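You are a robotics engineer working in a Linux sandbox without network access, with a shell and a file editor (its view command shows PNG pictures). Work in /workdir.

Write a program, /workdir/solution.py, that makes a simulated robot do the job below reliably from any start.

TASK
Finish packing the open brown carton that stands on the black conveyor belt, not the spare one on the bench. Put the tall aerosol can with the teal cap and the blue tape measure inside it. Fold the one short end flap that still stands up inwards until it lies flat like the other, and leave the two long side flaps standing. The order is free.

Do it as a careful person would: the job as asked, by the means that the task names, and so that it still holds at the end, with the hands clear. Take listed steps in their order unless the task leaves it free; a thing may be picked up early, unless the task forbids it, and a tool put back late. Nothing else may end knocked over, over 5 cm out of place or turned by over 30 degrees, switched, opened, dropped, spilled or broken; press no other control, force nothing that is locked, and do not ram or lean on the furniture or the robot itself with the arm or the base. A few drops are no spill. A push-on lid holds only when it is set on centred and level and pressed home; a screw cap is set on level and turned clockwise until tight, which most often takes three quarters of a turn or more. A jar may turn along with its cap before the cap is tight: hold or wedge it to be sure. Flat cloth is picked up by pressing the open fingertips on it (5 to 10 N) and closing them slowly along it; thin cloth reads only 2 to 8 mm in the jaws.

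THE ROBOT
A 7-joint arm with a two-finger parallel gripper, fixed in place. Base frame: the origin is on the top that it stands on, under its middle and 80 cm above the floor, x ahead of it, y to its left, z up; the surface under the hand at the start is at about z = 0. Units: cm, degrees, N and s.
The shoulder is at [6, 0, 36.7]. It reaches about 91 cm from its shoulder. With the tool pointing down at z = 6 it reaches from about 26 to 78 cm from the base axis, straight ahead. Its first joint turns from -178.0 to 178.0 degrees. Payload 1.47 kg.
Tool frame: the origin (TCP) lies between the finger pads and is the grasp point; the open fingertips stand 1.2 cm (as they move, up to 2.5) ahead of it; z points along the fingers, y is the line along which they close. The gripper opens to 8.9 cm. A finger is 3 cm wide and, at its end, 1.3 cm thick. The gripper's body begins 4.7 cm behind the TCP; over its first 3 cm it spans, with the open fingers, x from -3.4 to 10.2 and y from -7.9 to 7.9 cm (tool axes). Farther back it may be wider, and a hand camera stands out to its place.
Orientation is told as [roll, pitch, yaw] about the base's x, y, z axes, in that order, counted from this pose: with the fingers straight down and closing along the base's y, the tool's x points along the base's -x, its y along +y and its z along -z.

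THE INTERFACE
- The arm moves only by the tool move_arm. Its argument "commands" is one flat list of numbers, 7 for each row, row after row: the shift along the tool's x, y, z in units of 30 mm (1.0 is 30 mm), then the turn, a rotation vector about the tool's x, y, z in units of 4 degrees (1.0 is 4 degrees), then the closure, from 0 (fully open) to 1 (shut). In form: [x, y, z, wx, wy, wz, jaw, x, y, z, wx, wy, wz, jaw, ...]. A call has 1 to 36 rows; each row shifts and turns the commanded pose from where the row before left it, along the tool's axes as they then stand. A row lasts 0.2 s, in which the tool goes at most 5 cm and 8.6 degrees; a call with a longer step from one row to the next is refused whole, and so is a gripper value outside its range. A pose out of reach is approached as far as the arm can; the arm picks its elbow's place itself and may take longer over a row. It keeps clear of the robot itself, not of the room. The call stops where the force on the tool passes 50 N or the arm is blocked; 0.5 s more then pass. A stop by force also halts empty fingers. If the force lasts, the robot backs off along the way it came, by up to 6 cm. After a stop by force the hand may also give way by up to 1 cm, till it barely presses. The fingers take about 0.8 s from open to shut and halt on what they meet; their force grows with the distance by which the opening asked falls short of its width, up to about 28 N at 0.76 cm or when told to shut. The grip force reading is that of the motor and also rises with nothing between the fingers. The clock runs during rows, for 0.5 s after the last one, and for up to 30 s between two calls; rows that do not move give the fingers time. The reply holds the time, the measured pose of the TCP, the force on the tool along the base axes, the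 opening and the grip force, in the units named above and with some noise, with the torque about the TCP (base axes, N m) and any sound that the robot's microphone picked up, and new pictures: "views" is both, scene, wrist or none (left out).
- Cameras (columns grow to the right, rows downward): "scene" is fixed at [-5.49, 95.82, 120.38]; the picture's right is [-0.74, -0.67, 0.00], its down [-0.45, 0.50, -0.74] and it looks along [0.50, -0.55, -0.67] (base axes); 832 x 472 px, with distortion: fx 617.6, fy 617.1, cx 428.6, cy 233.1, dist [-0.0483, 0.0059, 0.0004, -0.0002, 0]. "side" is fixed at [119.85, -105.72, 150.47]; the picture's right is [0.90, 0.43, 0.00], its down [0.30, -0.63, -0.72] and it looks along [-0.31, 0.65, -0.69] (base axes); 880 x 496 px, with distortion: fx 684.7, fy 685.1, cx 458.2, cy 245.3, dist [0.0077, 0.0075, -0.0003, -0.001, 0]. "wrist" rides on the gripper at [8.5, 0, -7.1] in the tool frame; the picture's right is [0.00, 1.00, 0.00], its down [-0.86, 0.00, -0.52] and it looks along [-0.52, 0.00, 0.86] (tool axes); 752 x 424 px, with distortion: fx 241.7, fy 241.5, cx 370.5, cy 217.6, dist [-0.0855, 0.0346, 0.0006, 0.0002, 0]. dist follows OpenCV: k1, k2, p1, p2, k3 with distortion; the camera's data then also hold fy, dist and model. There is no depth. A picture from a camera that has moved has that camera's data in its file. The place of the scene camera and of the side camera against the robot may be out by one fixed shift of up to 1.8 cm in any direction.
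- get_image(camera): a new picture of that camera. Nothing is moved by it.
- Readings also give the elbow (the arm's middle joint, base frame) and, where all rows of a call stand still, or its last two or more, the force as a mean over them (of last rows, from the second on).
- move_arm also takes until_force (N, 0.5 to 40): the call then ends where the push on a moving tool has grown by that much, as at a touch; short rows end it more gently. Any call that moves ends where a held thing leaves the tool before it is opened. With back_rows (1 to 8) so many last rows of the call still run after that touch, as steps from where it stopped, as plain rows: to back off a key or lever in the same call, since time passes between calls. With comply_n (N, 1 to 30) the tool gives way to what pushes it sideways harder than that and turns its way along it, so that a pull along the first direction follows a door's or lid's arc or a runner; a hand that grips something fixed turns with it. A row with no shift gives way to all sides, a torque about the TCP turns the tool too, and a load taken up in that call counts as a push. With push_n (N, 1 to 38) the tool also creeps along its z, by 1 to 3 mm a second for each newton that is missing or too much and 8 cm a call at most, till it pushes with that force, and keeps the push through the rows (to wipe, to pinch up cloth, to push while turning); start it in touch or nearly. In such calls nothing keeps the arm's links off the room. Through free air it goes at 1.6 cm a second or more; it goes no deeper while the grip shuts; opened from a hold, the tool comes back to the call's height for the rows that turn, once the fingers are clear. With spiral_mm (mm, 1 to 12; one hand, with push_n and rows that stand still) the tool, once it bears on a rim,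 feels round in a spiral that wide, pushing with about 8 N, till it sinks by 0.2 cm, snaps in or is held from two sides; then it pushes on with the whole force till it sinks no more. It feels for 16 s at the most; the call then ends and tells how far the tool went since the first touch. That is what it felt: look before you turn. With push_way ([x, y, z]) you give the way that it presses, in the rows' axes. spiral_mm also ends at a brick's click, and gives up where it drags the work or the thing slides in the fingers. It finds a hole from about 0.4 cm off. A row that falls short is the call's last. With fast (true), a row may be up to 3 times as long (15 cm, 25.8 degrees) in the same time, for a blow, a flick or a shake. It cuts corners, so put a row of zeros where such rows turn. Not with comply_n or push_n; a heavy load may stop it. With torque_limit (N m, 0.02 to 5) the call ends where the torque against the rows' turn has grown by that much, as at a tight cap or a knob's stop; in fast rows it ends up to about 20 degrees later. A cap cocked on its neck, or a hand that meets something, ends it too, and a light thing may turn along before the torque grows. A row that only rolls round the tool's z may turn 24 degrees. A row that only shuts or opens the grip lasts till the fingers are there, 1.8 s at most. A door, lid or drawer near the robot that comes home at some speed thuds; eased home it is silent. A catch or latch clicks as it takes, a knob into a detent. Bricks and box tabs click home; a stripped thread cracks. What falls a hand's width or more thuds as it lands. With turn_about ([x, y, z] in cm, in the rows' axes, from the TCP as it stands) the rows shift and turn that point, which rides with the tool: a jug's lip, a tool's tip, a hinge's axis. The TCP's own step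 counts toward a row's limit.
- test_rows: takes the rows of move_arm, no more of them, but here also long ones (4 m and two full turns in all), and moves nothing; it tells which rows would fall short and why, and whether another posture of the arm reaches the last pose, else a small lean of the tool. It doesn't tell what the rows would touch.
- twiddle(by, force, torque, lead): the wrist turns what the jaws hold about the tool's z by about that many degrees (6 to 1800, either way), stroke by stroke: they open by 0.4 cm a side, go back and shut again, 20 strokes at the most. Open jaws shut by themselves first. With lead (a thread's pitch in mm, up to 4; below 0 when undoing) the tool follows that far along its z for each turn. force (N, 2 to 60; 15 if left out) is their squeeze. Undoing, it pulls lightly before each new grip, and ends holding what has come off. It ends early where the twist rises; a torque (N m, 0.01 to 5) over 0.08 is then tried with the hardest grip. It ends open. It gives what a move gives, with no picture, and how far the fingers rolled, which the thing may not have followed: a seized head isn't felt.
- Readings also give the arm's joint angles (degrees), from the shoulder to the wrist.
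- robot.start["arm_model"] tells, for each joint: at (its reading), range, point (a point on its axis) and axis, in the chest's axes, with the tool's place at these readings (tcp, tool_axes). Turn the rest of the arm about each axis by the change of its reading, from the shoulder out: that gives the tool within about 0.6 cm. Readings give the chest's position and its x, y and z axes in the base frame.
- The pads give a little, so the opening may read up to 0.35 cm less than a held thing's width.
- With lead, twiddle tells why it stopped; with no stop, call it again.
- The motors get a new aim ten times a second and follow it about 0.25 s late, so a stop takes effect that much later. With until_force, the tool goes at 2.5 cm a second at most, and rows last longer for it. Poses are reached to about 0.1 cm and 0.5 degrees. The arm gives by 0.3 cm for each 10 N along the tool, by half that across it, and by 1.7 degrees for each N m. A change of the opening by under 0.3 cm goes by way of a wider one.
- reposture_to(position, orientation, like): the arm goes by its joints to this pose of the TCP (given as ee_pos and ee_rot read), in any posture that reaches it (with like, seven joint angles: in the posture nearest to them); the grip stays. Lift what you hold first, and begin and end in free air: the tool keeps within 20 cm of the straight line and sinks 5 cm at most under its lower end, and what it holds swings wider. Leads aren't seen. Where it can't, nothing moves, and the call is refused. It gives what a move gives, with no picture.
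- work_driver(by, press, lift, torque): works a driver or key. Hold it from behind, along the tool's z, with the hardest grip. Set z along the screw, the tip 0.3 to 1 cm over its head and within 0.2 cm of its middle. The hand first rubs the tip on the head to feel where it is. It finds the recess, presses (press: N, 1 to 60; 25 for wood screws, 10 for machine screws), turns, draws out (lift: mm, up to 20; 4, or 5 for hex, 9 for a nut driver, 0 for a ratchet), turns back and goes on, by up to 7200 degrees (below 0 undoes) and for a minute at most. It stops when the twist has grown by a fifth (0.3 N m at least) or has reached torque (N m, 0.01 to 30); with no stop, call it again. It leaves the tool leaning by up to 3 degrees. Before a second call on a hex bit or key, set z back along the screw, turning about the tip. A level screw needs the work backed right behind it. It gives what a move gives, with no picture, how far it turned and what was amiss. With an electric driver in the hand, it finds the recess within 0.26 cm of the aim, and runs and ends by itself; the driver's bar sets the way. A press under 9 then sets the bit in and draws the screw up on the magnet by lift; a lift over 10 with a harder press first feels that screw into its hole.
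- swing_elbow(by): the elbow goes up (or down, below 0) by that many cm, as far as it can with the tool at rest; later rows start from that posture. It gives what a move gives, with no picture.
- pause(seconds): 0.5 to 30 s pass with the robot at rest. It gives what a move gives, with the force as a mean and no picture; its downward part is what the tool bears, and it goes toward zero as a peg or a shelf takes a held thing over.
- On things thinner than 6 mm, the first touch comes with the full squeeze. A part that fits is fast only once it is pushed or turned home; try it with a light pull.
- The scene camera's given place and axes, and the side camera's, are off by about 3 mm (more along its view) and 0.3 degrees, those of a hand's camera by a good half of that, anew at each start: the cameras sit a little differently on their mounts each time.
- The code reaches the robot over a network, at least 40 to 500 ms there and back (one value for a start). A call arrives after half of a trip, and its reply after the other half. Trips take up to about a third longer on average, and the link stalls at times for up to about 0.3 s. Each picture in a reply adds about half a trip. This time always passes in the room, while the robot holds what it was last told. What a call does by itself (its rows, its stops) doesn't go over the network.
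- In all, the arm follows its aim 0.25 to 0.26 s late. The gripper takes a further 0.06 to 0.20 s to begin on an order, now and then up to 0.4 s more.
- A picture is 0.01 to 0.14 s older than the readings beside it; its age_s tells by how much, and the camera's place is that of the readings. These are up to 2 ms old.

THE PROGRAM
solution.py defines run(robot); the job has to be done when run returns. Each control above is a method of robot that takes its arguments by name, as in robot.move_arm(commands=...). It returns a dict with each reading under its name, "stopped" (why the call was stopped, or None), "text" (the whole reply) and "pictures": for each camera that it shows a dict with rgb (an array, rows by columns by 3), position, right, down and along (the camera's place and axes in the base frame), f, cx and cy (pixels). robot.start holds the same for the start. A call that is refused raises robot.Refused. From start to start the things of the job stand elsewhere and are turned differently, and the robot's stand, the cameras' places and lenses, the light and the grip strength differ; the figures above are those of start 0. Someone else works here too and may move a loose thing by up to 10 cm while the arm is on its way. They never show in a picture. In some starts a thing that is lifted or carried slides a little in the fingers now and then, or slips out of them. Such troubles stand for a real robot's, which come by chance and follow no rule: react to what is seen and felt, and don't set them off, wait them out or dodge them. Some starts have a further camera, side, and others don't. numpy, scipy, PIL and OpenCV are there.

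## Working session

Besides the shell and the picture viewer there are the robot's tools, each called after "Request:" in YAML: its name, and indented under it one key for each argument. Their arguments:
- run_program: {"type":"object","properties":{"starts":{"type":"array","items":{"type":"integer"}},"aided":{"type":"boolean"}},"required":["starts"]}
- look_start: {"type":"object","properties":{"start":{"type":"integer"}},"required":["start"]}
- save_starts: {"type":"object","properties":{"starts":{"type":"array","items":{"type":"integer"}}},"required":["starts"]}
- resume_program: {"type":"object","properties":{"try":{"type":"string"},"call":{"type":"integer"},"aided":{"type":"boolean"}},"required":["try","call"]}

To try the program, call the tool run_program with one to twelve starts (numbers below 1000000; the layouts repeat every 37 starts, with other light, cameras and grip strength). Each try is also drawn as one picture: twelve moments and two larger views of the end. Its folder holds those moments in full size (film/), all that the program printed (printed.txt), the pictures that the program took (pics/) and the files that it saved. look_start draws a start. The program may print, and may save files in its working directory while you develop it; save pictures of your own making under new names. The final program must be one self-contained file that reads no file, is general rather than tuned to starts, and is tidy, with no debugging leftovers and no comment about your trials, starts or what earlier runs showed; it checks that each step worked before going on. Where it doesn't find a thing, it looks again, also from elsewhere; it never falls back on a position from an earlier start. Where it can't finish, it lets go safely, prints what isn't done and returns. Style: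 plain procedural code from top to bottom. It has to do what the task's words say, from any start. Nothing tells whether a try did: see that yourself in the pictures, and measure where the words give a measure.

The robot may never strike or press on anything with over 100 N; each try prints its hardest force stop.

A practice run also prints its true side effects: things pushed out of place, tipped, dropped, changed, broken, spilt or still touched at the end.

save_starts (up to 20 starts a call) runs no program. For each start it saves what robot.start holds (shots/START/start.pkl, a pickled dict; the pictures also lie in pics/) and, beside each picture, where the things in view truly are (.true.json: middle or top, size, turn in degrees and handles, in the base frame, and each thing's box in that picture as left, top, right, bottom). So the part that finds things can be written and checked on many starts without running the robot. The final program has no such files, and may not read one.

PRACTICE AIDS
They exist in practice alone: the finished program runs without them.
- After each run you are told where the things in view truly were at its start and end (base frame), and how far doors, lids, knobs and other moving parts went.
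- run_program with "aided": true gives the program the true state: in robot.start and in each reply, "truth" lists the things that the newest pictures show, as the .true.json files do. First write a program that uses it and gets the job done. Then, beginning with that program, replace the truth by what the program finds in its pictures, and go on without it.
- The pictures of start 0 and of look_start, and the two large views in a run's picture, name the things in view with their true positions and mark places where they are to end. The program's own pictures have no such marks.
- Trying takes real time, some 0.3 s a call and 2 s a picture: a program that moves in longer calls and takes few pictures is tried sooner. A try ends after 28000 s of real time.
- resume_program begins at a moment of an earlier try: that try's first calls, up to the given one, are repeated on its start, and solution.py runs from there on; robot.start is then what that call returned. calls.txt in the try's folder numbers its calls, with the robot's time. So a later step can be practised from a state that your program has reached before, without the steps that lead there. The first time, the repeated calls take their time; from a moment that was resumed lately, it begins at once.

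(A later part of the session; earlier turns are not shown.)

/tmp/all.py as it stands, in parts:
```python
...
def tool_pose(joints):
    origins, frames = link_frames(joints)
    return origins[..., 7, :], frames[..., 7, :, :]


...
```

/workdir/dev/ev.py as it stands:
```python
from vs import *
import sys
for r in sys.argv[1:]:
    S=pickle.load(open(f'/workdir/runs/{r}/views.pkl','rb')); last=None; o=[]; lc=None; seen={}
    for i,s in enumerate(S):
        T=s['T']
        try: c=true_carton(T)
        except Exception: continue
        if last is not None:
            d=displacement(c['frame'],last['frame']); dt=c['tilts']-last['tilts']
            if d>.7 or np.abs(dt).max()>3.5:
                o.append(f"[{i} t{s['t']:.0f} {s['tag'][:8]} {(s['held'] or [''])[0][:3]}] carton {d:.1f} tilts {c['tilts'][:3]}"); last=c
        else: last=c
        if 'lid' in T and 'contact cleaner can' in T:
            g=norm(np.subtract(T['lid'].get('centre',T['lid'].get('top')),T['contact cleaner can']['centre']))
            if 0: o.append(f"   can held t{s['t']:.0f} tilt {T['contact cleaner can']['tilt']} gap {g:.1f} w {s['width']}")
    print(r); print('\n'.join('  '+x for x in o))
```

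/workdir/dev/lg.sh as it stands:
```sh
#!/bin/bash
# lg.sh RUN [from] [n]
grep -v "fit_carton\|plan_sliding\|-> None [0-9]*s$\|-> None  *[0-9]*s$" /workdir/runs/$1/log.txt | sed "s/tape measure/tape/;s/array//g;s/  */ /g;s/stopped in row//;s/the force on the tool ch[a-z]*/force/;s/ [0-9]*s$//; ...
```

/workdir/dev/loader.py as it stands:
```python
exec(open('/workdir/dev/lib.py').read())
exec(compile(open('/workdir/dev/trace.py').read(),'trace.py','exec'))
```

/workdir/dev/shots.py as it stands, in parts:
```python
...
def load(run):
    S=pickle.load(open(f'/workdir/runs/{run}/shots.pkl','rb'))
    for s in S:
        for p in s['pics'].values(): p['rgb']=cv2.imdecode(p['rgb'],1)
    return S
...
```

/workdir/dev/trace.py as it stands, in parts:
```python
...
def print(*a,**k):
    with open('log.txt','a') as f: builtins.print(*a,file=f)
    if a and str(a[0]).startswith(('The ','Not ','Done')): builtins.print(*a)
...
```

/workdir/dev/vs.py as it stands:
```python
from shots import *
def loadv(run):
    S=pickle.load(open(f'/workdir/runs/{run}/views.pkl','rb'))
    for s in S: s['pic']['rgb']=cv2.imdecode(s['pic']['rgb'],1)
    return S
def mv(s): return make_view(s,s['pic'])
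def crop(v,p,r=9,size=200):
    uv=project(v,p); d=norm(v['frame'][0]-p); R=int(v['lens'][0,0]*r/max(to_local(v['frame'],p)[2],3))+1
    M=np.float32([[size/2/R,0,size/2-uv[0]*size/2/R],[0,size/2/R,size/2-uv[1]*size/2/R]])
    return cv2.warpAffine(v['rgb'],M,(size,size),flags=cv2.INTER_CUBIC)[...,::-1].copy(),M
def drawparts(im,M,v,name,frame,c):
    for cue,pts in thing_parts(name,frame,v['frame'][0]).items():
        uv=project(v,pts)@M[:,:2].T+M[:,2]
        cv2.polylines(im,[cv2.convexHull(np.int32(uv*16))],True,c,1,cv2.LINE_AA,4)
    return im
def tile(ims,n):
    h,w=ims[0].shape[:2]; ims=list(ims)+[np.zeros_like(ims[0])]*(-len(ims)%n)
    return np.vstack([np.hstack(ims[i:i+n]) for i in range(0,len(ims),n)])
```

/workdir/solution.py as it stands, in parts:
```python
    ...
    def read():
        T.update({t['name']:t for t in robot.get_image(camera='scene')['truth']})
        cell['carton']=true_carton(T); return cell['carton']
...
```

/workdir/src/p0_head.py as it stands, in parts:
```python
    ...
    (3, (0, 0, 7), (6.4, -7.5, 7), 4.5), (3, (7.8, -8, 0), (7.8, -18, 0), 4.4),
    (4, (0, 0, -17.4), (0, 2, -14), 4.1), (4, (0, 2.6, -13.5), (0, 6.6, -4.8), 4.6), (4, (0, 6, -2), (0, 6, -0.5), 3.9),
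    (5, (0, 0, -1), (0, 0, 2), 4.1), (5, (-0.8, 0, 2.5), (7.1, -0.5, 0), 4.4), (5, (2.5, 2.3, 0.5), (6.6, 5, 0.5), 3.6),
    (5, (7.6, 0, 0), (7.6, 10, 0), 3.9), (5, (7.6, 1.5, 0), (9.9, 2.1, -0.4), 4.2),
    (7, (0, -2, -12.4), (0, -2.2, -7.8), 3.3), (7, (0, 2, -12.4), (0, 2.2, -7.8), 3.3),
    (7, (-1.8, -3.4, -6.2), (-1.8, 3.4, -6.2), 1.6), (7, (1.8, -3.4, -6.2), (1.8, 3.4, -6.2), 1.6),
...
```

```bash
cd /workdir; python - <<'E'
s=open('src/p0_head.py').read()
a=s.index("    (4, (0, 0, -17.4)"); b=s.index("    (7, (0, -2, -12.4)")
s=s[:a]+"""    (4, (0, 0, -17.4), (0, 2, -14), 4.1), (4, (0, 3, -13.3), (0, 6.6, -4.6), 4.6),
    (4, (0, 5.3, -2.4), (-0.2, 3.6, 0.2), 4.7), (5, (-0.2, 0.4, 1.9), (6.9, 0.3, 0), 5.1),
    (5, (7.6, 1.5, 0), (9.3, 2.7, -0.3), 4.7), (5, (7.6, 5, 0), (7.6, 10, 0), 3.9),
"""+s[b:]
open('src/p0_head.py','w').write(s)
E
cp dev/loader.py solution.py
for r in 39 41 62 67 70 37; do echo == $r; dev/lg.sh 013_start$r 1 900 | grep -A400 -m1 "^[0-9]* pack can" | grep -v "fit_thing\|aim_camera\|spot_thing" | cut -c1-112 | head -24;  dev/lg.sh 013_start$r 1 900 | grep -m1 "find_carton"; done
```

```text
== 39
628 pack can True
 628 plan_fold cost -1.6 2.6 8.7 132.1 5.7 17.7 0.5
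 646 carton_stays True at -0. -3.7 166 1.6 -5.8 3.6 err 0.6 4.1 -3.8 0.6
 ! t 664.3 at 53.19 37.12 28.0 aim 53.2 37.1 27.8 F -0.4 -0.8 2.1 w 0.0 heard: thud
 684 find_carton True at -0.1 -2.8 166 -4.2 -0.5 89.2 err 0.5 -1.7 1.5 -0.9
 702 carton_stays True at -0.1 -2.8 166 -4.2 -0.5 89.2 err 0.5 -1.7 1.5 -0.9
 ! t 712.0 6: force at 28.99 35.42 34.46 aim 46.7 38.7 34.5 F 1.8 0.6 0.1 w 0.38 
 727 find_carton True at 2.7 -2.7 164 -2.7 -3.3 89.1 err 0.3 1.7 -1.3 -0.7
727 slide_carton True
 744 carton_stays True at 2.7 -2.7 164 -2.7 -3.3 89.1 err 0.3 1.7 -1.3 -0.7
 ! t 753.8 2: force at 29.56 35.64 34.52 aim 49. 39.3 34.5 F 3.1 0.0 0.2 w 0.36 
 770 find_carton True at 3.1 -2.4 164 -2.8 -1.6 89.4 err 0.4 -0.1 0.4 -0.3
770 slide_carton True
 787 carton_stays True at 3.1 -2.4 164 -2.8 -1.6 89.4 err 0.4 -0.1 0.4 -0.3
 ! t 797.6 8: force at 33.06 36.8 34.33 aim 49.6 39.4 34.5 F 3.9 1.2 -0.4 w 0.35 
 814 find_carton True at 6.8 -1.9 163 -2.9 -2.2 89.4 err 0.3 0.5 -0.2 -0.2
814 slide_carton True
 831 carton_stays True at 6.8 -1.9 163 -2.9 -2.2 89.4 err 0.3 0.5 -0.2 -0.2
 ! t 842.2 8: force at 36.5 37.66 34.5 aim 53.4 40.1 34.5 F 1.5 0.7 -0.6 w 0.37 
 858 find_carton True at 10.5 -1.7 161 -2.7 -2.3 89.8 err 0.2 0.5 -0.3 0.3
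858 slide_carton True
 873 carton_stays True at 10.5 -1.7 161 -2.7 -2.3 89.8 err 0.2 0.5 -0.3 0.3
 ! t 882.3 3: force at 37.13 38.06 34.6 aim 53.5 40.1 34.5 F 1.8 0.2 0.4 w 0.34 
 898 find_carton True at 11.2 -1.4 160 -2.8 -1.9 88.8 err 0.4 0.1 0.1 -0.7
41 find_carton True at 28.2 -4.1 147 -2.1 -2.8 3.6 err 0.2 0.9 -0.8 0.6
== 41
385 pack can True
 385 plan_fold cost -1.8 -2.2 8.9 0.9 0.1 81. 0.6
 403 carton_stays True at 47.8 4.5 -166 -4.3 2.4 3.5 err 0.6 -1.3 2.9 0.5
 ! t 422.2 at 33.03 45.96 27.29 aim 33. 46. 27.1 F 0.4 -0.4 2.0 w 0.0 heard: thud
 446 find_carton True at 47.7 4.3 -167 -3.8 0.4 90.8 err 0.3 -0.8 0.9 0.7
 461 carton_stays True at 47.7 4.3 -167 -3.8 0.4 90.8 err 0.3 -0.8 0.9 0.7
 ! t 471.7 2: force at 14.19 33.1 33.83 aim 22. 35.1 33.9 F 1.0 0.7 -0.5 w 0.37 
 493 find_carton True at 48. 4.2 -166 -3.2 0.6 90.4 err 0.3 -0.2 1. 0.5
493 slide_carton True
 509 carton_stays True at 48. 4.2 -166 -3.2 0.6 90.4 err 0.3 -0.2 1. 0.5
 ! t 519.4 2: force at 14.68 33.5 33.85 aim 22.3 35.5 33.9 F 1.4 1.8 0.5 w 0.36 
 541 find_carton True at 48.3 4. -166 -2.4 0.9 90. err 0.5 0.6 1. 0.2
541 slide_carton True
 559 carton_stays True at 48.3 4. -166 -2.4 0.9 90. err 0.5 0.6 1. 0.2
 ! t 569.4 3: force at 15.73 33.77 33.95 aim 22.4 35.7 33.9 F 1.3 1.5 0.1 w 0.37 
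 592 find_carton True at 48.9 3.8 -166 -3.5 1.1 90.4 err 0.3 -0.5 0.1 0.7
592 slide_carton True
 610 carton_stays True at 48.9 3.8 -166 -3.5 1.1 90.4 err 0.3 -0.5 0.1 0.7
 ! t 620.7 3: force at 16.02 34.26 33.9 aim 22.6 35.9 33.9 F 0.3 0.7 1.1 w 0.38 
 643 find_carton True at 49. 3.9 -165 -3.3 2.1 92.3 err 0.3 -0.3 1.3 2.7
643 slide_carton True
 659 carton_stays True at 49. 3.9 -165 -3.3 2.1 92.3 err 0.3 -0.3 1.3 2.7
 ! t 669.8 3: force at 16.66 34.75 33.81 aim 23.1 36.4 33.9 F 1.8 1.8 -0.3 w 0.36 
 691 find_carton True at 49.4 3.7 -165 -2.5 2.1 89.4 err 0.4 0.5 0.4 -0.1
54 find_carton True at 54.7 0.1 -167 -2.6 -0.3 5.6 err 0.4 0.4 1.7 2.6
== 62
365 pack can True
 365 plan_fold cost -2.0 0. 9.8 51.6 -0. 81. 0. 
 386 carton_stays True at 48.5 -0.6 -105 -4.8 1.9 3.5 err 0.4 -1.8 2.2 0.5
 ! t 405.2 at 30.08 40.87 27.18 aim 30. 40.9 27.1 F 0.0 -0.4 1.5 w 0.03 heard: thud
 428 find_carton True at 48.4 -0.6 -105 -5. 1.5 90.4 err 0.5 -2. 1.8 0.3
 449 carton_stays True at 48.4 -0.6 -105 -5. 1.5 90.4 err 0.5 -2. 1.8 0.3
 ! t 458.9 3: force at 27.37 23.02 33.87 aim 35.2 35.8 33.9 F -1.2 2.1 1.2 w 0.37 
 ! refused it found no way there; nothing moved from 68.8 -42. 6.9 119.9 -13.1 91. -83.5 to 77.7 -45.5 8.1 116.8
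 470 travel False
 484 find_carton True at 48.5 -0.6 -105 -5. 3.9 91.9 err 0.3 -2. 2.4 2. 
484 slide_carton True
 503 carton_stays True at 48.5 -0.6 -105 -5. 3.9 91.9 err 0.3 -2. 2.4 2. 
 ! t 514.4 3: force at 27.73 23.0 33.82 aim 35.5 36. 33.9 F -1.7 2.5 -0.2 w 0.34 
 533 find_carton True at 48.6 -0.3 -105 -4.3 5.4 90.7 err 0.5 -1.3 1.8 0.9
533 slide_carton True
 554 carton_stays True at 48.6 -0.3 -105 -4.3 5.4 90.7 err 0.5 -1.3 1.8 0.9
 ! t 564.9 3: force at 27.68 23.46 33.81 aim 35.6 36.3 33.9 F -0.1 2.8 -0.4 w 0.35 
 585 find_carton True at 48.5 -0.2 -105 -4.5 7.2 91.8 err 0.5 -1.5 1.9 2.1
585 slide_carton True
 608 carton_stays True at 48.5 -0.2 -105 -4.5 7.2 91.8 err 0.5 -1.5 1.9 2.1
 ! t 618.6 3: force at 27.75 23.99 33.84 aim 35.7 36.6 33.8 F -1.5 2.2 0.1 w 0.36 
 637 find_carton True at 48.7 -0.3 -105 -5. 8.7 90.2 err 0.2 -2. 1.4 0.6
637 slide_carton True
 661 carton_stays True at 48.7 -0.3 -105 -5. 8.7 90.2 err 0.2 -2. 1.4 0.6
42 find_carton True at 63.5 3. -105 -4.7 0.2 3.1 err 0.4 -1.7 2.2 0.1
== 67
885 pack can True
 932 carton_stays True at 0.8 -4.2 -9 -0.3 -3.9 -32. err 0.4 2.5 -0.7 -0.1
 ! t 942.0 5: force at 30.12 32.1 34.4 aim 49. 31.4 34.5 F 2.2 0.4 0.5 w 0.36 
 959 find_carton True at 2.6 -3.8 -9 0.2 -4.6 -31.4 err 0.5 3. -0.6 0.5
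959 slide_carton True
 973 carton_stays True at 2.6 -3.8 -9 0.2 -4.6 -31.4 err 0.5 3. -0.6 0.5
 ! t 984.8 13: force at 36.87 32.13 34.5 aim 51.3 31.5 34.5 F 1.8 -1.2 0.2 w 0.36 
 998 find_carton True at 9.5 -3.8 -10 0.1 -5.8 -30.1 err 0.5 2.9 -1. 1.9
998 slide_carton True
 1012 carton_stays True at 9.5 -3.8 -10 0.1 -5.8 -30.1 err 0.5 2.9 -1. 1.9
 ! t 1023.6 15: force at 44.29 31.99 34.38 aim 57.5 31.2 34.5 F 3.5 1.1 0.0 w 0.34 
 1039 find_carton True at 17.2 -3.9 -10 0.2 -7.1 -30.2 err 0.5 3. -0.9 1.8
1039 slide_carton True
 1053 carton_stays True at 17.2 -3.9 -10 0.2 -7.1 -30.2 err 0.5 3. -0.9 1.8
 ! t 1065.1 10: force at 49.41 31.95 34.46 aim 64.6 30.7 34.4 F 2.3 -1.3 -0.5 w 0.36 
 1081 find_carton True at 22.4 -3.9 -11 -0.3 -7.8 -31.5 err 0.4 2.5 -0.6 0.5
1081 slide_carton True
 1096 carton_stays True at 22.4 -3.9 -11 -0.3 -7.8 -31.5 err 0.4 2.5 -0.6 0.5
 ! t 1106.1 6: force at 51.57 32.05 34.33 aim 68.3 30.3 34.4 F 2.4 -1.0 0.1 w 0.35 
 1120 find_carton True at 24.6 -3.9 -11 -0.5 -8.2 -31.8 err 0.3 2.3 -0.3 0.3
1120 slide_carton True
 1120 plan_fold cost -0.7 0. 9.8 124.1 28.6 -52.9 0. 
 1130 carton_stays True at 24.6 -3.9 -11 -0.5 -8.2 -31.8 err 0.3 2.3 -0.3 0.3
 ! t 1151.7 at 60.76 43.68 28.23 aim 60.9 43.5 28.1 F 0.1 0.3 2.5 w 0.0 heard: thud
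38 find_carton True at 41.9 -7. -15 -1.5 -2. 3.7 err 0.4 1.5 0. 0.7
== 70
733 pack can True
 820 find_carton True at 44.8 -12.4 -180 -2.2 -8.8 -56. err 1.2 58.2 -4.9 2.3
 831 carton_stays True at 44.8 -12.4 -180 -2.2 -8.8 -56. err 1.2 58.2 -4.9 2.3
 863 find_carton True at 44.8 -12.3 -180 -14. -8.5 -55.9 err 1.3 46.4 -4.6 2.4
863 slide_carton True
 901 find_carton True at 44.8 -11.9 180 -24.4 -5.3 -56.7 err 0.8 36. -1.4 1.6
 910 carton_stays True at 44.8 -11.9 180 -24.4 -5.3 -56.7 err 0.8 36. -1.4 1.6
 944 find_carton True at 44.8 -12.4 -180 -34.3 -9. -57. err 1.3 26.1 -5.1 1.3
944 slide_carton True
 956 carton_stays True at 44.8 -12.4 -180 -34.3 -9. -57. err 1.3 26.1 -5.1 1.3
 ! t 968.0 5: force at 35.38 37.58 33.74 aim 39.3 52. 33.8 F -3.4 -1.2 -0.4 w 0.43 
 990 find_carton True at 45.4 -12. 177 -38.9 -10.8 -56.2 err 0.8 21.6 -2.9 2.2
990 slide_carton True
 1003 carton_stays True at 45.4 -12. 177 -38.9 -10.8 -56.2 err 0.8 21.6 -2.9 2.2
 ! t 1014.4 5: force at 36.99 39.97 33.87 aim 40.3 53.4 33.8 F -4.5 -2.0 3.1 w 0.41 
 1035 find_carton True at 45.8 -10.7 175 -47. -10.2 -57.2 err 0.4 13.5 0.3 1.2
1035 slide_carton True
 1049 carton_stays True at 45.8 -10.7 175 -47. -10.2 -57.2 err 0.4 13.5 0.3 1.2
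 ! t 1060.7 4: force at 36.41 39.94 33.84 aim 39.7 52.6 33.8 F -4.0 -3.6 1.5 w 0.39 
 1083 find_carton True at 46.1 -10. 173 -57.6 -8.5 -56.4 err 0.3 3. 1.8 2.1
1083 slide_carton True
Not done: the end flap does not lie flat; the carton is not back in its place.
50 find_carton True at 59.2 -4.2 -179 -0.1 -3.4 4.9 err 0.5 2.9 -1.4 1.9
== 37
927 pack can False
 927 plan_fold cost -2.0 0. 9.8 26.6 0. -18.4 0.4
 952 carton_stays True at 13.4 0.1 62 -2.1 -1.4 3.5 err 0.3 -0.7 0.9 1.5
 ! t 974.3 at 54.8 38.37 28.6 aim 54.6 38.4 28.7 F -0.4 -0.2 -0.7 w 0.0 heard: thud
 989 find_carton True at 13.5 0.2 62 -2.4 -0.9 90.3 err 0.3 -1. 1.4 0.2
 1003 carton_stays True at 13.5 0.2 62 -2.4 -0.9 90.3 err 0.3 -1. 1.4 0.2
 ! t 1016.1 13: force at 49.21 41.2 34.55 aim 63. 40.5 34.5 F 2.4 1.3 1.0 w 0.4 
 1033 find_carton True at 20.3 -0.1 63 -3.4 -1.3 91.9 err 0.4 -0.8 1. 2.1
1033 slide_carton True
 1049 carton_stays True at 20.3 -0.1 63 -3.4 -1.3 91.9 err 0.4 -0.8 1. 2.1
 ! t 1062.7 18: force at 58.2 41.16 34.52 aim 65.4 40.8 34.5 F 1.4 1.0 -0.4 w 0.33 
 1076 find_carton True at 29.4 -0.4 63 -5. -0.9 87.1 err 0.5 -1.4 1.4 -2.5
1076 slide_carton True
 1089 carton_stays True at 29.4 -0.4 63 -5. -0.9 87.1 err 0.5 -1.4 1.4 -2.5
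 ! t 1101.2 15: force at 64.49 41.49 34.6 aim 65.5 41.4 34.5 F 0.4 1.3 -3.4 w 0.37 
 1115 find_carton True at 35.2 -0.5 62 -2.6 -0.9 88. err 0.5 -1.2 1.3 -1.5
1115 slide_carton True
Not done: the tape was not seen in the carton; the can was not seen in the carton.
35 find_carton True at 36.4 -1.3 60 -1.9 -3. 2.5 err 0.1 1.1 -1. -0.5
```

```bash
cd /workdir; dev/lg.sh 013_start70 1 900 | grep -A22 "pick can" | grep -v "fit_thing" | head -24; cat runs/018_start70/printed.txt; echo == 38; dev/lg.sh 013_start38 1 900 | grep -B6 -A6 "^ ! t 12[0-9][0-9]"; echo == 37;  dev/lg.sh 013_start37 1 900 | grep -v "fit_thing\|thing_stays" | sed -n 5,42p; echo == 67;  dev/lg.sh 013_start67 1 900 | grep -v "fit_thing\|thing_stays" | sed -n 2,18p; grep -h "plan_sliding" runs/013_start67/log.txt | head -4
```

```text
 330 pick can True
 330 plan_packing cost -3.3 -3.1 0.8 0. 150.8 0. -61.7 0.1
 397 find_carton True at 44.6 -11.3 179 0.7 0.8 4.1 err 0.4 1.8 0.2 1.1
 407 carton_stays True at 44.6 -11.3 179 0.7 0.8 4.1 err 0.4 1.8 0.2 1.1
 ! t 414.8 8: force at 46.36 29.08 41.92 aim 46.4 29.2 17. F -0.2 -0.3 -3.9 w 6.47 
 417 plan_packing cost -3.2 -3.7 0.4 0. -134.6 2.5 -34.8 0. 
 429 carton_stays True at 44.6 -11.3 179 0.7 0.8 4.1 err 0.4 1.8 0.2 47.4
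 ! t 439.0 8: force at 46.27 29.86 42.21 aim 46.3 30. 17.1 F -0.5 0.4 -3.4 w 6.47 
 441 plan_packing cost -3.3 -2.8 1.4 0. 152.5 0.7 -89.4 0. 
 453 carton_stays True at 44.6 -11.3 179 0.7 0.8 4.1 err 0.4 1.8 0.2 62.2
 ! t 463.1 8: force at 46.35 28.6 41.6 aim 46.5 28.6 17. F 0.4 -1.0 -2.5 w 6.47 
 465 plan_packing cost -3.1 -1.4 2.5 0. 89.3 0.1 -77.8 7. 
 470 carton_stays True at 44.6 -11.3 179 0.7 0.8 4.1 err 0.4 1.8 0.2 62.3
 ! t 480.6 8: force at 46.13 26.65 42.19 aim 46.4 26.8 17. F -2.1 -0.1 -1.7 w 6.47 
 483 plan_parking cost -3.3 21.9 9. 0. 39.1 -0.3 -37.7 0. 
 ! t 498.5 11: force at 58.9 -28.47 17.6 aim 58.9 -28.4 15.6 F -0.3 0.4 -1.9 w 6.47 
 ! t 500.4 at 58.9 -28.46 17.59 aim 58.9 -28.5 17.6 F 0.1 0.9 0.6 w 8.08 heard: thud
 524 find_at can True at 60.9 -28. 2.7 up -1. 0. 0. err 1. 0.4 -0. -2
 530 plan_grasp can cost 1.8 0.6 -0.1 0. 
--
 536 pick can False
 558 find_at can True at 60.5 -27.9 2.7 up -1. 0. 0. err 0.6 0.4 -0. -4
 566 plan_grasp can cost 1.8 -0.3 0. 0. 
 588 pick can True
d3.7 t0 g7.2 | d-7.9 t0 g7.2 | unseen | d-35.8 t0 g7.2 | unseen | d-35.7 t0 g7.2 | unseen | d-35.7 t0 g7.2 6.34
== 38
== 37
 65 carton_stays True at 36.4 -1.3 60 -1.9 -3. 2.5 err 0.1 1.1 -1. -0.5
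 102 find_carton True at 13.4 0.1 62 -2.1 -1.4 3.5 err 0.4 -0.7 0.9 0.5
102 slide_carton True
 102 plan_packing cost 3.5 -3.8 -4.5 7.3 72.5 -25. 50.6 23.2
102 can_work_here False
102 slide_carton False
 131 spot_thing tape 74.0 -10.0 41.0 6.0 76.0 42.0 -15.0 22.0
 151 find_at tape True at 73.2 -10.1 3.4 up 0. 0. 1. err 0. 0. 0.1 1
 157 plan_grasp tape cost 3.5 -37.8 -0.6 10. 
The tape slipped out of the fingers.
 ! t 183.6 15: the held thing left the to at 66.8 -9.22 20.46 aim 63.4 -8.6 22.8 F 0.4 0.4 1.9 w 0.0 
 184 pick tape False
 201 find_at tape True at 71.5 -7.4 1.6 up 0. 1. 0. err 0.1 -0.1 0. -59
 207 plan_grasp tape cost 9.1 -5.9 -2.5 0.5
 ! t 227.9 3: force at 71.42 -7.44 6.43 aim 71.5 -7.4 2.4 F -0.3 -0.6 0.2 w 8.89 
 230 pick tape False
 247 find_at tape True at 71.5 -7.4 1.6 up 0. 1. 0. err 0.1 -0.1 0. -59
 252 plan_grasp tape cost 7.7 -68.6 1.4 0. 
 ! t 262.9 7: force at 71.66 -7.29 13.02 aim 71.5 -7.4 10.4 F 0.0 -0.3 0.8 w 8.89 
 264 pick tape False
 281 find_at tape True at 71.5 -7.3 1.6 up 0. 1. 0. err 0.1 0. 0. -59
 286 plan_grasp tape cost 7.5 -72.7 -0.9 2. 
 ! t 302.4 7: force at 71.41 -7.29 13.03 aim 71.4 -7.3 10.4 F 0.0 0.3 0.6 w 8.89 
 304 pick tape False
 320 find_at tape True at 71.6 -7.5 1.6 up 0. 1. 0. err 0.2 -0.2 0. -59
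 325 plan_grasp tape cost 8.5 -73.6 5.6 0. 
 ! t 341.3 7: force at 71.69 -7.63 13.12 aim 71.6 -7.5 10.4 F -0.5 0.5 1.1 w 8.89 
 343 pick tape False
 363 find_at tape True at 71.5 -7.3 1.6 up 0. 1. 0. err 0.1 0. 0. -59
 369 plan_grasp tape cost 7.1 -68.5 -1.2 0. 
 ! t 379.7 7: force at 71.69 -7.29 12.98 aim 71.5 -7.3 10.4 F -0.5 0.0 0.7 w 8.89 
 381 pick tape False
 398 find_at tape True at 71.5 -7.3 1.6 up 0. 1. 0. err 0.1 0. 0. -59
 404 plan_grasp tape cost 7.3 -69.1 -0.7 0. 
 ! t 420.1 7: force at 71.69 -7.3 12.97 aim 71.5 -7.3 10.4 F 0.1 0.8 2.4 w 8.89 
 422 pick tape False
 439 find_at tape True at 71.5 -7.3 1.6 up 0. 1. 0. err 0.1 -0. 0. -59
 444 plan_grasp tape cost 7.0 -67.2 -1.5 2.1
== 67
38 find_carton True at 41.9 -7. -15 -1.5 -2. 3.7 err 0.4 1.5 0. 0.7
 38 plan_packing cost 27.2 -6. -4. 28.8 -35.6 24.8 0. 22.7
38 can_work_here False
 57 carton_stays True at 41.9 -7. -15 -1.5 -2. 3.7 err 0.4 1.5 0. 0.7
 98 find_carton True at 11.2 -6.9 -10 0.2 -3.4 -42.9 err 0.5 3. -0.7 3. 
98 slide_carton True
 98 plan_packing cost -3.1 5.1 -3.2 0. 77. -22.6 60.2 16.2
 98 plan_packing cost -3.0 -3.4 2.9 0. -101.8 -1.5 23.1 18. 
98 can_work_here False
 120 carton_stays True at 11.2 -6.9 -10 0.2 -3.4 -42.9 err 0.5 3. -0.7 3. 
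 155 find_carton True at 0.8 -4.2 -9 -0.3 -3.9 -32. err 0.4 2.5 -0.7 -0.1
155 slide_carton True
 155 plan_packing cost -3.4 5.5 2.3 0. 101.2 -10.5 65.8 9.4
 155 plan_packing cost -3.1 -3.9 0.4 0. -33.9 -4. 15.8 7.9
155 can_work_here False
155 slide_carton False
 187 spot_thing tape 54.0 -13.0 37.0 13.0 68.0 31.0
 [38] plan_sliding [0] -> None  8s
 [38] plan_sliding [1] -> ('cost 4.7', array([ 11.8,   2.8,  -1. , -21.5, -42.8,   2.9,  12.1]))  10s
 [38] plan_sliding [2] -> ('cost 4.8', array([ -5.7,   1.8,   0.6,  28. , -42.8,   2.6,  16.5]))  10s
 [98] plan_sliding [0] -> ('cost 3.7', array([-10.4,   2.8,   0.4,  19.3, -12.1,   2.5,   2.1]))  3s
```

```bash
cd /workdir/dev; export OMP_NUM_THREADS=1 OPENBLAS_NUM_THREADS=1; cat > t9.py <<'E'
from vs import *
S=loadv('013_start37'); ims=[]
for s in S:
    if 232<s['t']<265:
        v=mv(s); im,M=crop(v,np.array([71.5,-7.4,1.6]),17,400); ims.append(im); print(s['t'],s['tag'])
cv2.imwrite('/workdir/m/f37.png',tile(ims[:4],4))
T=s['T']
for k,t in T.items():
    c=t.get('centre')
    if c and norm(np.array(c[:2])-[71.5,-7.4])<16: print(k,c,t.get('size'),t.get('yaw'))
print(T['tape measure'])
E
python t9.py; cd ..; grep -n "^ *! t\|stopped" runs/013_start38/log.txt | cut -c1-150 | head; python dev/ev.py 013_start38 2>/dev/null || (cd dev; python ev.py 013_start38)
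```

```text
234.6 find_at
240.5 find_at
247.1 find_at
tape measure [71.4, -7.3, 1.6] [7.2, 3.2, 6.7] 149.0
{'name': 'tape measure', 'centre': [71.4, -7.3, 1.6], 'size': [7.2, 3.2, 6.7], 'yaw': 149.0, 'tilt': 90, 'foot_top_z': [0.0, 3.2]}
28:   ! t 150.8 stopped in row 12: the force on the tool chan at [34.98, 28.6, 4.55] aim [34.9 28.5  3.1] F [-0.5, 0.3, -1.6] w 3.17 []
52:   ! t 308.7 the force on the tool passed its limit at 50  at [-0.42, 11.51, 71.72] aim [ 9.6 22.5 69.1] F [-0.9, 0.1, 0.2] w 8.9 []
185:   ! t 1417.4 stopped in row 12: the force on the tool chan at [29.49, 32.03, 14.51] aim [29.4 32.1 13. ] F [-1.3, -0.5, -2.9] w 6.57 []
195:   ! t 1461.1  at [26.5, 27.96, 27.27] aim [26.4 27.9 27.1] F [0.6, 1.1, 1.6] w 0.0 ['heard: thud']
013_start38
  [153 t1289 find_at ] carton 0.0 tilts [-3.  -2.  17.2]
  [165 t1428 find_ins ] carton 0.0 tilts [-3.  -2.  11.2]
  [168 t1470 find_car ] carton 0.0 tilts [-3.  -2.  90.1]
```

View /workdir/m/f37.png

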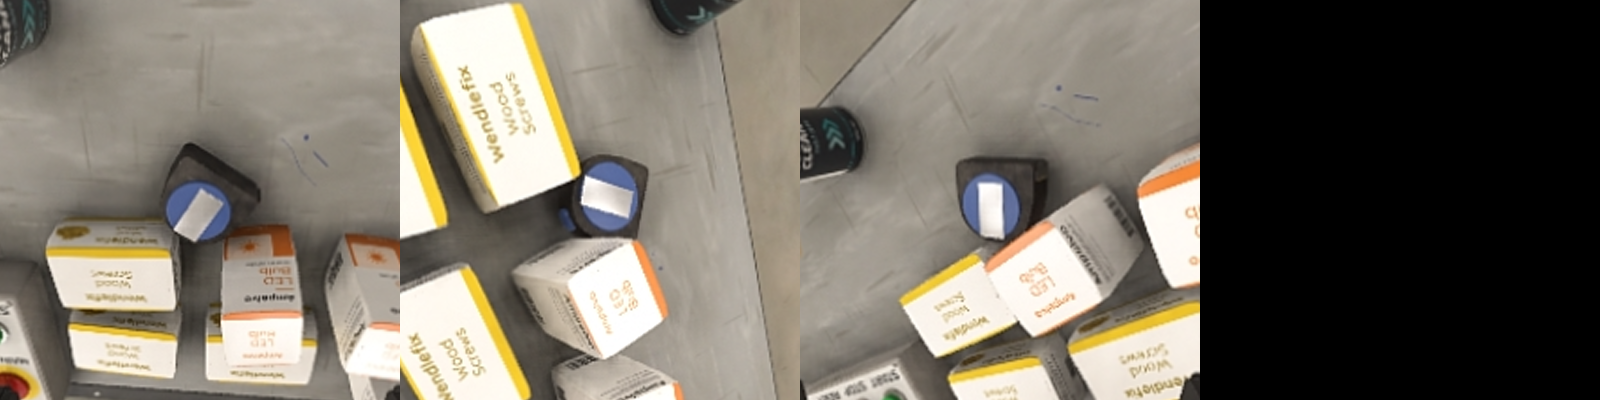

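```bash
cd /workdir; sed -n 44,56p runs/013_start38/log.txt | cut -c1-220; awk '$2>295 && $2<315' runs/013_start38/calls.txt; cd dev; cat > t9.py <<'E'
from vs import *
S=pickle.load(open('/workdir/runs/013_start38/views.pkl','rb'))
for i,s in enumerate(S):
    if 285<s['t']<335 or 1255<s['t']<1295: print(i,s['t'],s['tag'],s['joints'],tool_pose(s['joints'])[0],tool_pose(s['joints'])[1][:,2])
print(S[40]['carton']['frame'][0],S[40]['station'][0])
E
python t9.py; grep -n "^ *\[12[5-9]\|refused" ../runs/013_start38/log.txt | cut -c1-200 | tail -12; cat t4.py
```

```text
  [255] aim_camera [] -> False  6s
  [265] fit_thing ['tape measure', 10, 180] -> 0.442  2s
  [265] fit_thing ['tape measure', 1, 180] -> 0.374  1s
 [265] find_at ['tape measure'] -> True at [-11.8  16.3   3.4] up [0. 0. 1.] err [-47.1 -12.1  -0.7] 50 27s
  [269] plan_grasp ['tape measure'] -> None  3s
 [269] pick ['tape measure'] -> False  4s
  [300] fit_thing ['tape measure', 10, 180] -> 0.266  1s
 [300] find_at ['tape measure'] -> False at [-11.8  16.3   3.4] up [0. 0. 1.] err [-47.1 -12.1  -0.7] 50 25s
   ! t 308.7 the force on the tool passed its limit at 50  at [-0.42, 11.51, 71.72] aim [ 9.6 22.5 69.1] F [-0.9, 0.1, 0.2] w 8.9 []
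   [308] travel [] -> False  3s
   ! refused it found no way there; nothing moved from [112.6 -77.1  17.7 120.2 -24.   85.9 103.5] to [ 95.  -64.9   7.  123.2 -30.4  86.9 109.6]
   [308] travel [] -> False  1s
  [318] fit_thing ['tape measure', 17, 180] -> -9.000  2s
175 296.2 s reposture_to
176 298.3 s reposture_to
177 300.8 s reposture_to
178 302.0 s pause
179 302.2 s get_image
180 306.2 s reposture_to
181 307.4 s reposture_to
182 308.7 s reposture_to
183 311.6 s reposture_to
184 313.6 s reposture_to
36 291.5 find_at [ 103.1  -49.8   50.5  135.4   22.2   89.6 -123.3] [-20.9   7.9  35.7] [ 0.2  0.1 -1. ]
37 300.8 find_at [146.3 -78.   59.1 158.9  12.9  87.  105.3] [-11.7   2.3  31.7] [ 0.1  0.7 -0.7]
38 315.6 find_inside [106.  -64.3 -45.1 134.5 -24.2  78.3 -56. ] [27.6 24.5 44.1] [-0.2  0.4 -0.9]
39 318.7 find_inside [102.  -58.8 -48.7 133.2 -25.1  70.  -30.9] [32.7 25.3 43.7] [-0.1  0.5 -0.9]
40 318.7 find_thing [102.  -58.8 -48.7 133.2 -25.1  70.  -30.9] [32.7 25.3 43.7] [-0.1  0.5 -0.9]
41 318.7 find_thing [102.  -58.8 -48.7 133.2 -25.1  70.  -30.9] [32.7 25.3 43.7] [-0.1  0.5 -0.9]
42 332.4 find_thing [  0.7 -34.2 -59.9 115.6 -22.7  63.6 -21.2] [ 22.3 -45.   45.2] [ 0.3 -0.2 -0.9]
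152 1265.0 find_at [  73.1  -20.     5.3  148.6   30.5   83.6 -103.9] [-1.  23.8 27.9] [-0.6 -0.3 -0.8]
153 1288.8 find_at [151.5 -47.9  20.6 145.4   7.1  77.8 -41.9] [-20.4   3.4  38. ] [-0.   0.2 -1. ]
[34.2 29.8  0. ] [-0.5  0.2  0. ]
40:   ! refused it found no way there; nothing moved from [  66.8  -30.8   16.7  125.    13.9  107.4 -150.5] to [  74.5  -69.6    6.8  122.8    6.7  129.5 -153.5]
42:   ! refused it found no way there; nothing moved from [  66.8  -30.8   16.7  125.    13.9  107.4 -150.5] to [  67.7  -64.7    8.1   90.4    1.8  106.6 -151.4]
54:   ! refused it found no way there; nothing moved from [112.6 -77.1  17.7 120.2 -24.   85.9 103.5] to [ 95.  -64.9   7.  123.2 -30.4  86.9 109.6]
61:   ! refused it found no way there; nothing moved from [-129.1  -44.4   -5.7   97.2   24.4   77.5 -105.6] to [-137.6  -34.5  -10.2   84.1   41.6   74.7  -89.9]
87:   ! refused it found no way there; nothing moved from [ 90.  -35.5 -16.5 152.1  22.7  78.7 -69.2] to [104.  -66.3 -11.8 122.9  22.6  74.  -66.2]
89:   ! refused it found no way there; nothing moved from [  73.4  -32.7  -11.   100.9 -139.2  -92.    84.4] to [110.8 -83.5  -4.7 113.2  19.1  85.8 -74.5]
91:   ! refused it found no way there; nothing moved from [  72.7  -53.   -23.5   82.8 -110.6  -94.4   32.6] to [ 115.3  -78.7  -12.7   64.1 -127.1  -62.5    8.5]
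101:   ! refused it found no way there; nothing moved from [ 108.2  -55.5    7.8  115.8 -155.3  -84.5   36.6] to [ 114.6  -85.4   -6.   124.    13.7   85.5 -112.1]
131:   ! refused it found no way there; nothing moved from [ 21.5 -45.9 -60.1  97.2 111.8 119.6  23.5] to [ 75.6 -78.5   3.4 123.9  21.3  65.9  92.8]
142:   ! refused it found no way there; nothing moved from [ 102.3  -25.9  -14.1  101.9   19.4   83.8 -135.2] to [ 102.   -50.    -7.4   85.4   14.9   82.8 -114.8]
164:   ! refused it found no way there; nothing moved from [ 155.2  -38.2   27.4   87.8  155.2  -83.1 -168.7] to [130.  -99.7  12.9  97.  -10.4  73.6  30.3]
165:   [1295] travel [] -> False  5s
import sys; sys.path.insert(0,'/workdir/dev')
from lib import *
def falls(cell):
    trial = dict(cell, things={}); o=[]
    for name, half in HALF.items():
        trial["things"][name] = BASE
        held = name, compose(invert((vec(0, 0, half[2] - 3.9), DOWNWARD)), BASE)
        way = plan_packing(trial, held); o.append(way and round(way['choices'][2],1))
        if way: trial["things"][name] = compose(way["path"][0], held[1])
        else: del trial['things'][name]
    return o,plan_fold(cell) is not None
def job(s):
    cell=true_cell(s); cell['things']={}; t=time.time()
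    ok=can_work_here(cell); c=cell['carton']['frame']
    out=f"{s:2d} at {to_local(cell['station'],c[0])[:2]} yaw {wrap(heading(c[1][:,0])-heading(cell['station'][1][:,0])):.0f} r {reach(c[0]):.0f} work {ok} "
    if not ok:
        out+=str(falls(cell))
        ws=[plan_sliding(cell,k) for k in range(3)]; out+='\n     '+str([w and round(w['cost'],1) for w in ws])
        w=min(filter(None,ws),key=lambda w:w['cost'],default=None)
        if w:
            x,y,a=w['choices'][4:]; cell['carton']['frame']=(c[0]+[x,y,0],turn(2,a)@c[1]); g=cell['carton']['frame']
            out+=f" {w['choices']} -> {to_local(cell['station'],g[0])[:2]} r {reach(g[0]):.0f} {falls(cell)} back {[ (lambda w:w and round(w['cost'],1))(plan_sliding(cell,k,c)) for k in range(3)]}"
    return out+' %.0fs'%(time.time()-t)
if __name__=='__main__':
    from multiprocessing import Pool
    L=[int(x) for x in sys.argv[1:]] or [s for s in range(37) if s!=21]
    for o in Pool(2).imap(job,L): print(o,flush=True)
```

```bash
cd /workdir/dev; cat t8.py; cat t7.py; cat fake.py | head -80
```

```text
from vs import *
np.set_printoptions(precision=2)
DS=pickle.load(open('/workdir/m/inside.pkl','rb'))
G={}
for s in DS: G.setdefault((s['run'],round(s['t']/25)),[]).append(s)
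seen=set()
for k in range(0,len(DS)-1):
    a,b=DS[k],DS[k+1]
    if a['run']!=b['run'] or b['i']!=a['i']+1 or (a['run'],a['i']) in seen: continue
    seen.add((b['run'],b['i']))
    V=[mv(a),mv(b)]; fr=a['carton']['frame']
    for v in V: v['open']&=silhouette(v,[to_world(fr, box_points((-5.7, 0, 25.2), (11, 10.8, 0), 4))])
    N='tape measure'; f=tthing(a['T'],N)
    if np.abs(to_local(fr,f[0])).max()>18: continue
    l,g=fit_thing(V,N,[f],2,30)
    bl=[v['blue'][silhouette(v,[thing_parts(N,f,v['frame'][0])['dark']])].mean() for v in V]
    print(a['run'][9:],a['i'],l,(g[0]-f[0]),np.array(bl),'light',np.exp(np.median(V[0]['light'][V[0]['open']])).round())
from vs import *
import sys
for r in sys.argv[1:]:
    S=loadv(r); i=0
    while i<len(S):
        if S[i]['tag']!='find_thing': i+=1; continue
        j=i
        while j<len(S) and S[j]['tag']=='find_thing': j+=1
        V=[mv(s) for s in S[i:j]]
        for N in HALF:
            sp=spot_thing(S[i],V,N); t=tthing(S[j-1]['T'],N)[0]
            print(r,i,j-i,N,[(to_local(S[i]['station'],p)[:2].round().tolist(),round(norm((p-t)[:2]))) for p in sp])
        i=j
"""Crude kinematic stand-in for the robot, for catching logic errors. usage: fake.py START [fault ...]"""
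import sys,os; sys.path.insert(0,'/workdir/dev')
import lib; from lib import *
import copy
class Fake:
    class Refused(Exception): pass
    def __init__(s,n,faults):
        st,T=TR.load(n); s.w=true_cell(n); s.q=s.w['joints']; s.width=8.9; s.held=None; s.t=0; s.cams=st['pictures']; s.faults=list(faults); s.calls=0; s.pics=0
        s.start=s.reply(); s.start['pictures']={c:None for c in s.cams}
    def reply(s,stopped=None):
        p,R=tool_pose(s.q); s.t+=1; s.calls+=1
        return {'ee_pos':p.round(2).tolist(),'ee_rot':Rotation.from_matrix(R@DOWNWARD).as_euler('xyz',degrees=True).tolist(),'joint angles':s.q.tolist(),'width':s.width,'stopped':stopped,'text':'','clock':s.t,'wrist_force':[0,0,0]}
    def fault(s,f):
        if f in s.faults: s.faults.remove(f); print('FAULT',f); return True
    def settle(s,n,lie=False):
        p,R=s.w['things'][n]; z=s.w['station'][0][2]+(0.8 if is_inside(s.w,n) else -0.6)
        R=turn(2,40)@RESTS[n][1] if lie else turn(2,heading(R[:,1])-90)@RESTS[n][int(abs(R[2,2])<.7)] if not(n!='can' and abs(R[2,2])<.7) else turn(2,heading(R[:,0]))@RESTS[n][1]
        s.w['things'][n]=(np.r_[p[:2],z+extent(n,R,UP)],R)
    def carry(s):
        P=tool_pose(s.q); w=s.w
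        if s.held and s.held[0]=='carton': f=compose(P,s.held[1]); place_carton(w,dict(w['carton'],frame=(np.r_[f[0][:2],w['station'][0][2]],turn(2,heading(f[1][:,0])))))
        elif s.held:
            n=s.held[0]; w['things'][n]=compose(P,s.held[1])
            if w['things'][n][0][2]>20 and s.fault('drop '+n[:3]): s.held=None; s.width=0; s.settle(n,True); return 'the held thing left'
        else:
            for n,f in w['things'].items():
                if norm(P[0]-f[0])<14 and s.fault('move '+n[:3]): w['things'][n]=(f[0]+apply(w['station'][1],[8,0,0]),f[1])
            if s.width<.1:
                tip=to_local(compose(w['carton']['frame'],(FLAPS[2][0],np.eye(3))),P[0]+2.4*P[1][:,2]); a=np.degrees(np.arctan2(tip[0],tip[2]-2))
                if np.hypot(tip[0],tip[2])<11.5 and abs(tip[1])<12 and a>w['carton']['tilts'][2]: w['carton']['tilts'][2]=min(a,90)
        if s.held and s.held[0]!='carton' and norm((P[0]-w['carton']['frame'][0])[:2])<15 and s.fault('move car'): place_carton(w,dict(w['carton'],frame=(w['carton']['frame'][0]+[-5,4,0],w['carton']['frame'][1])))
    def move_arm(s,commands,until_force=None):
        assert 7<=len(commands)<=252; pose=tool_pose(s.q)
        for r in np.reshape(commands,(-1,7)):
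            assert norm(r[:3])*3<=5 and norm(r[3:6])*4<=8.6 and 0<=r[6]<=1
            pose=compose(pose,(r[:3]*3,Rotation.from_rotvec(r[3:6]*4,degrees=True).as_matrix())); s.q=solve_arm(s.q[None],pose[0][None],pose[1][None],4)[0][0]
            want=8.9*(1-r[6])
            if s.held and want>s.width+.3:
                n=s.held[0]; s.held=None
                if n!='carton': s.settle(n)
            if not s.held:
                if want<s.width-1:
                    for n,f in s.w['things'].items():
                        if norm(f[0]-pose[0])<(7 if n=='can' else 2.5): s.held=(n,compose(invert(pose),f)); want=held_width(s.held)-.1
                    for k in range(3):
                        l=to_local(flap_frame(s.w['carton'],k),pose[0])
                        if abs(l[0])<2 and abs(l[1])<FLAPS[k][2] and 7<l[2]<11.5: s.held=('carton',compose(invert(pose),s.w['carton']['frame'])); want=.37
                s.width=want
            why=s.carry()
            if why: return s.reply(why)
            if until_force and s.held and s.held[0]!='carton' and r[2]>0:
                f=s.w['things'][s.held[0]]
                if f[0][2]-extent(s.held[0],f[1],UP)<s.w['station'][0][2]+(0.7 if is_inside(s.w,s.held[0]) else -.7): return s.reply('force')
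        return s.reply()
    def reposture_to(s,position,orientation,like): s.q=np.array(like); return s.reply(s.carry())
    def pause(s,seconds): return s.reply()
    def get_image(s,camera):
        c=dict(s.cams[camera],dist=np.zeros(5)); s.pics+=1
        if camera=='wrist':
            p,R=tool_pose(s.q); c.update(position=p+R@CAMERA_IN_HAND,right=R@[0,1,0],down=R@[-.855,0,-.519],along=R@[-.519,0,.855])
        im=np.full(c['rgb'].shape,140,np.uint8); w=s.w; st=w['station']; eye=np.array(c['position'])
        v={'frame':(eye,np.array([c[k] for k in('right','down','along')]).T),'lens':np.array([[c['f'],0,c['cx']],[0,c['fy'],c['cy']],[0,0,1]]),'open':im[...,0]}
        def put(P,col): im[silhouette(v,[P])]=col
        put(to_world(st,box_points((39,0,0),(50,23,0),15)),(45,48,50)); put(to_world(st,box_points((64,-34,2.5),(21,9.5,3),5)),(190,190,190))
        C=dict(red=(190,45,40),blue=(40,70,160),green=(50,160,80),yellow=(200,160,20),teal=(30,120,120))
        for k,p in CONTROLS: put(to_world(st,box_points(p,(1.2,1.2,.3))),C[k])
        def thing(n):
            P=thing_parts(n,w['things'][n],eye)
            for k in('odd','dark','teal','blue'):
                if k in P: put(P[k],C.get(k,(50,50,50)))
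        for n in w['things']:
            if not is_inside(w,n): thing(n)
        put(to_world(st,box_points((-43,7,18),(18,12,18),5)),(120,85,55))
        for P in carton_parts(w['carton']): put(P,(110,78,50))
        op=silhouette(v,[to_world(w['carton']['frame'],box_points((0,0,25.2),(17.8,11.8,0),5))]); im[op]=(50,30,16); keep=im.copy()
        for n in w['things']:
            if is_inside(w,n): thing(n)
        im[~op]=keep[~op]
        for k in(3,2): put(to_world(flap_frame(w['carton'],k),box_points((0,0,5.75),(.05,11.6,5.75),4)),(130,92,60))
        for k in range(4): put(to_world(flap_frame(w['carton'],k),box_points((0,0,11.5),(.15,FLAPS[k][2],.05),9)),(190,150,110))
```

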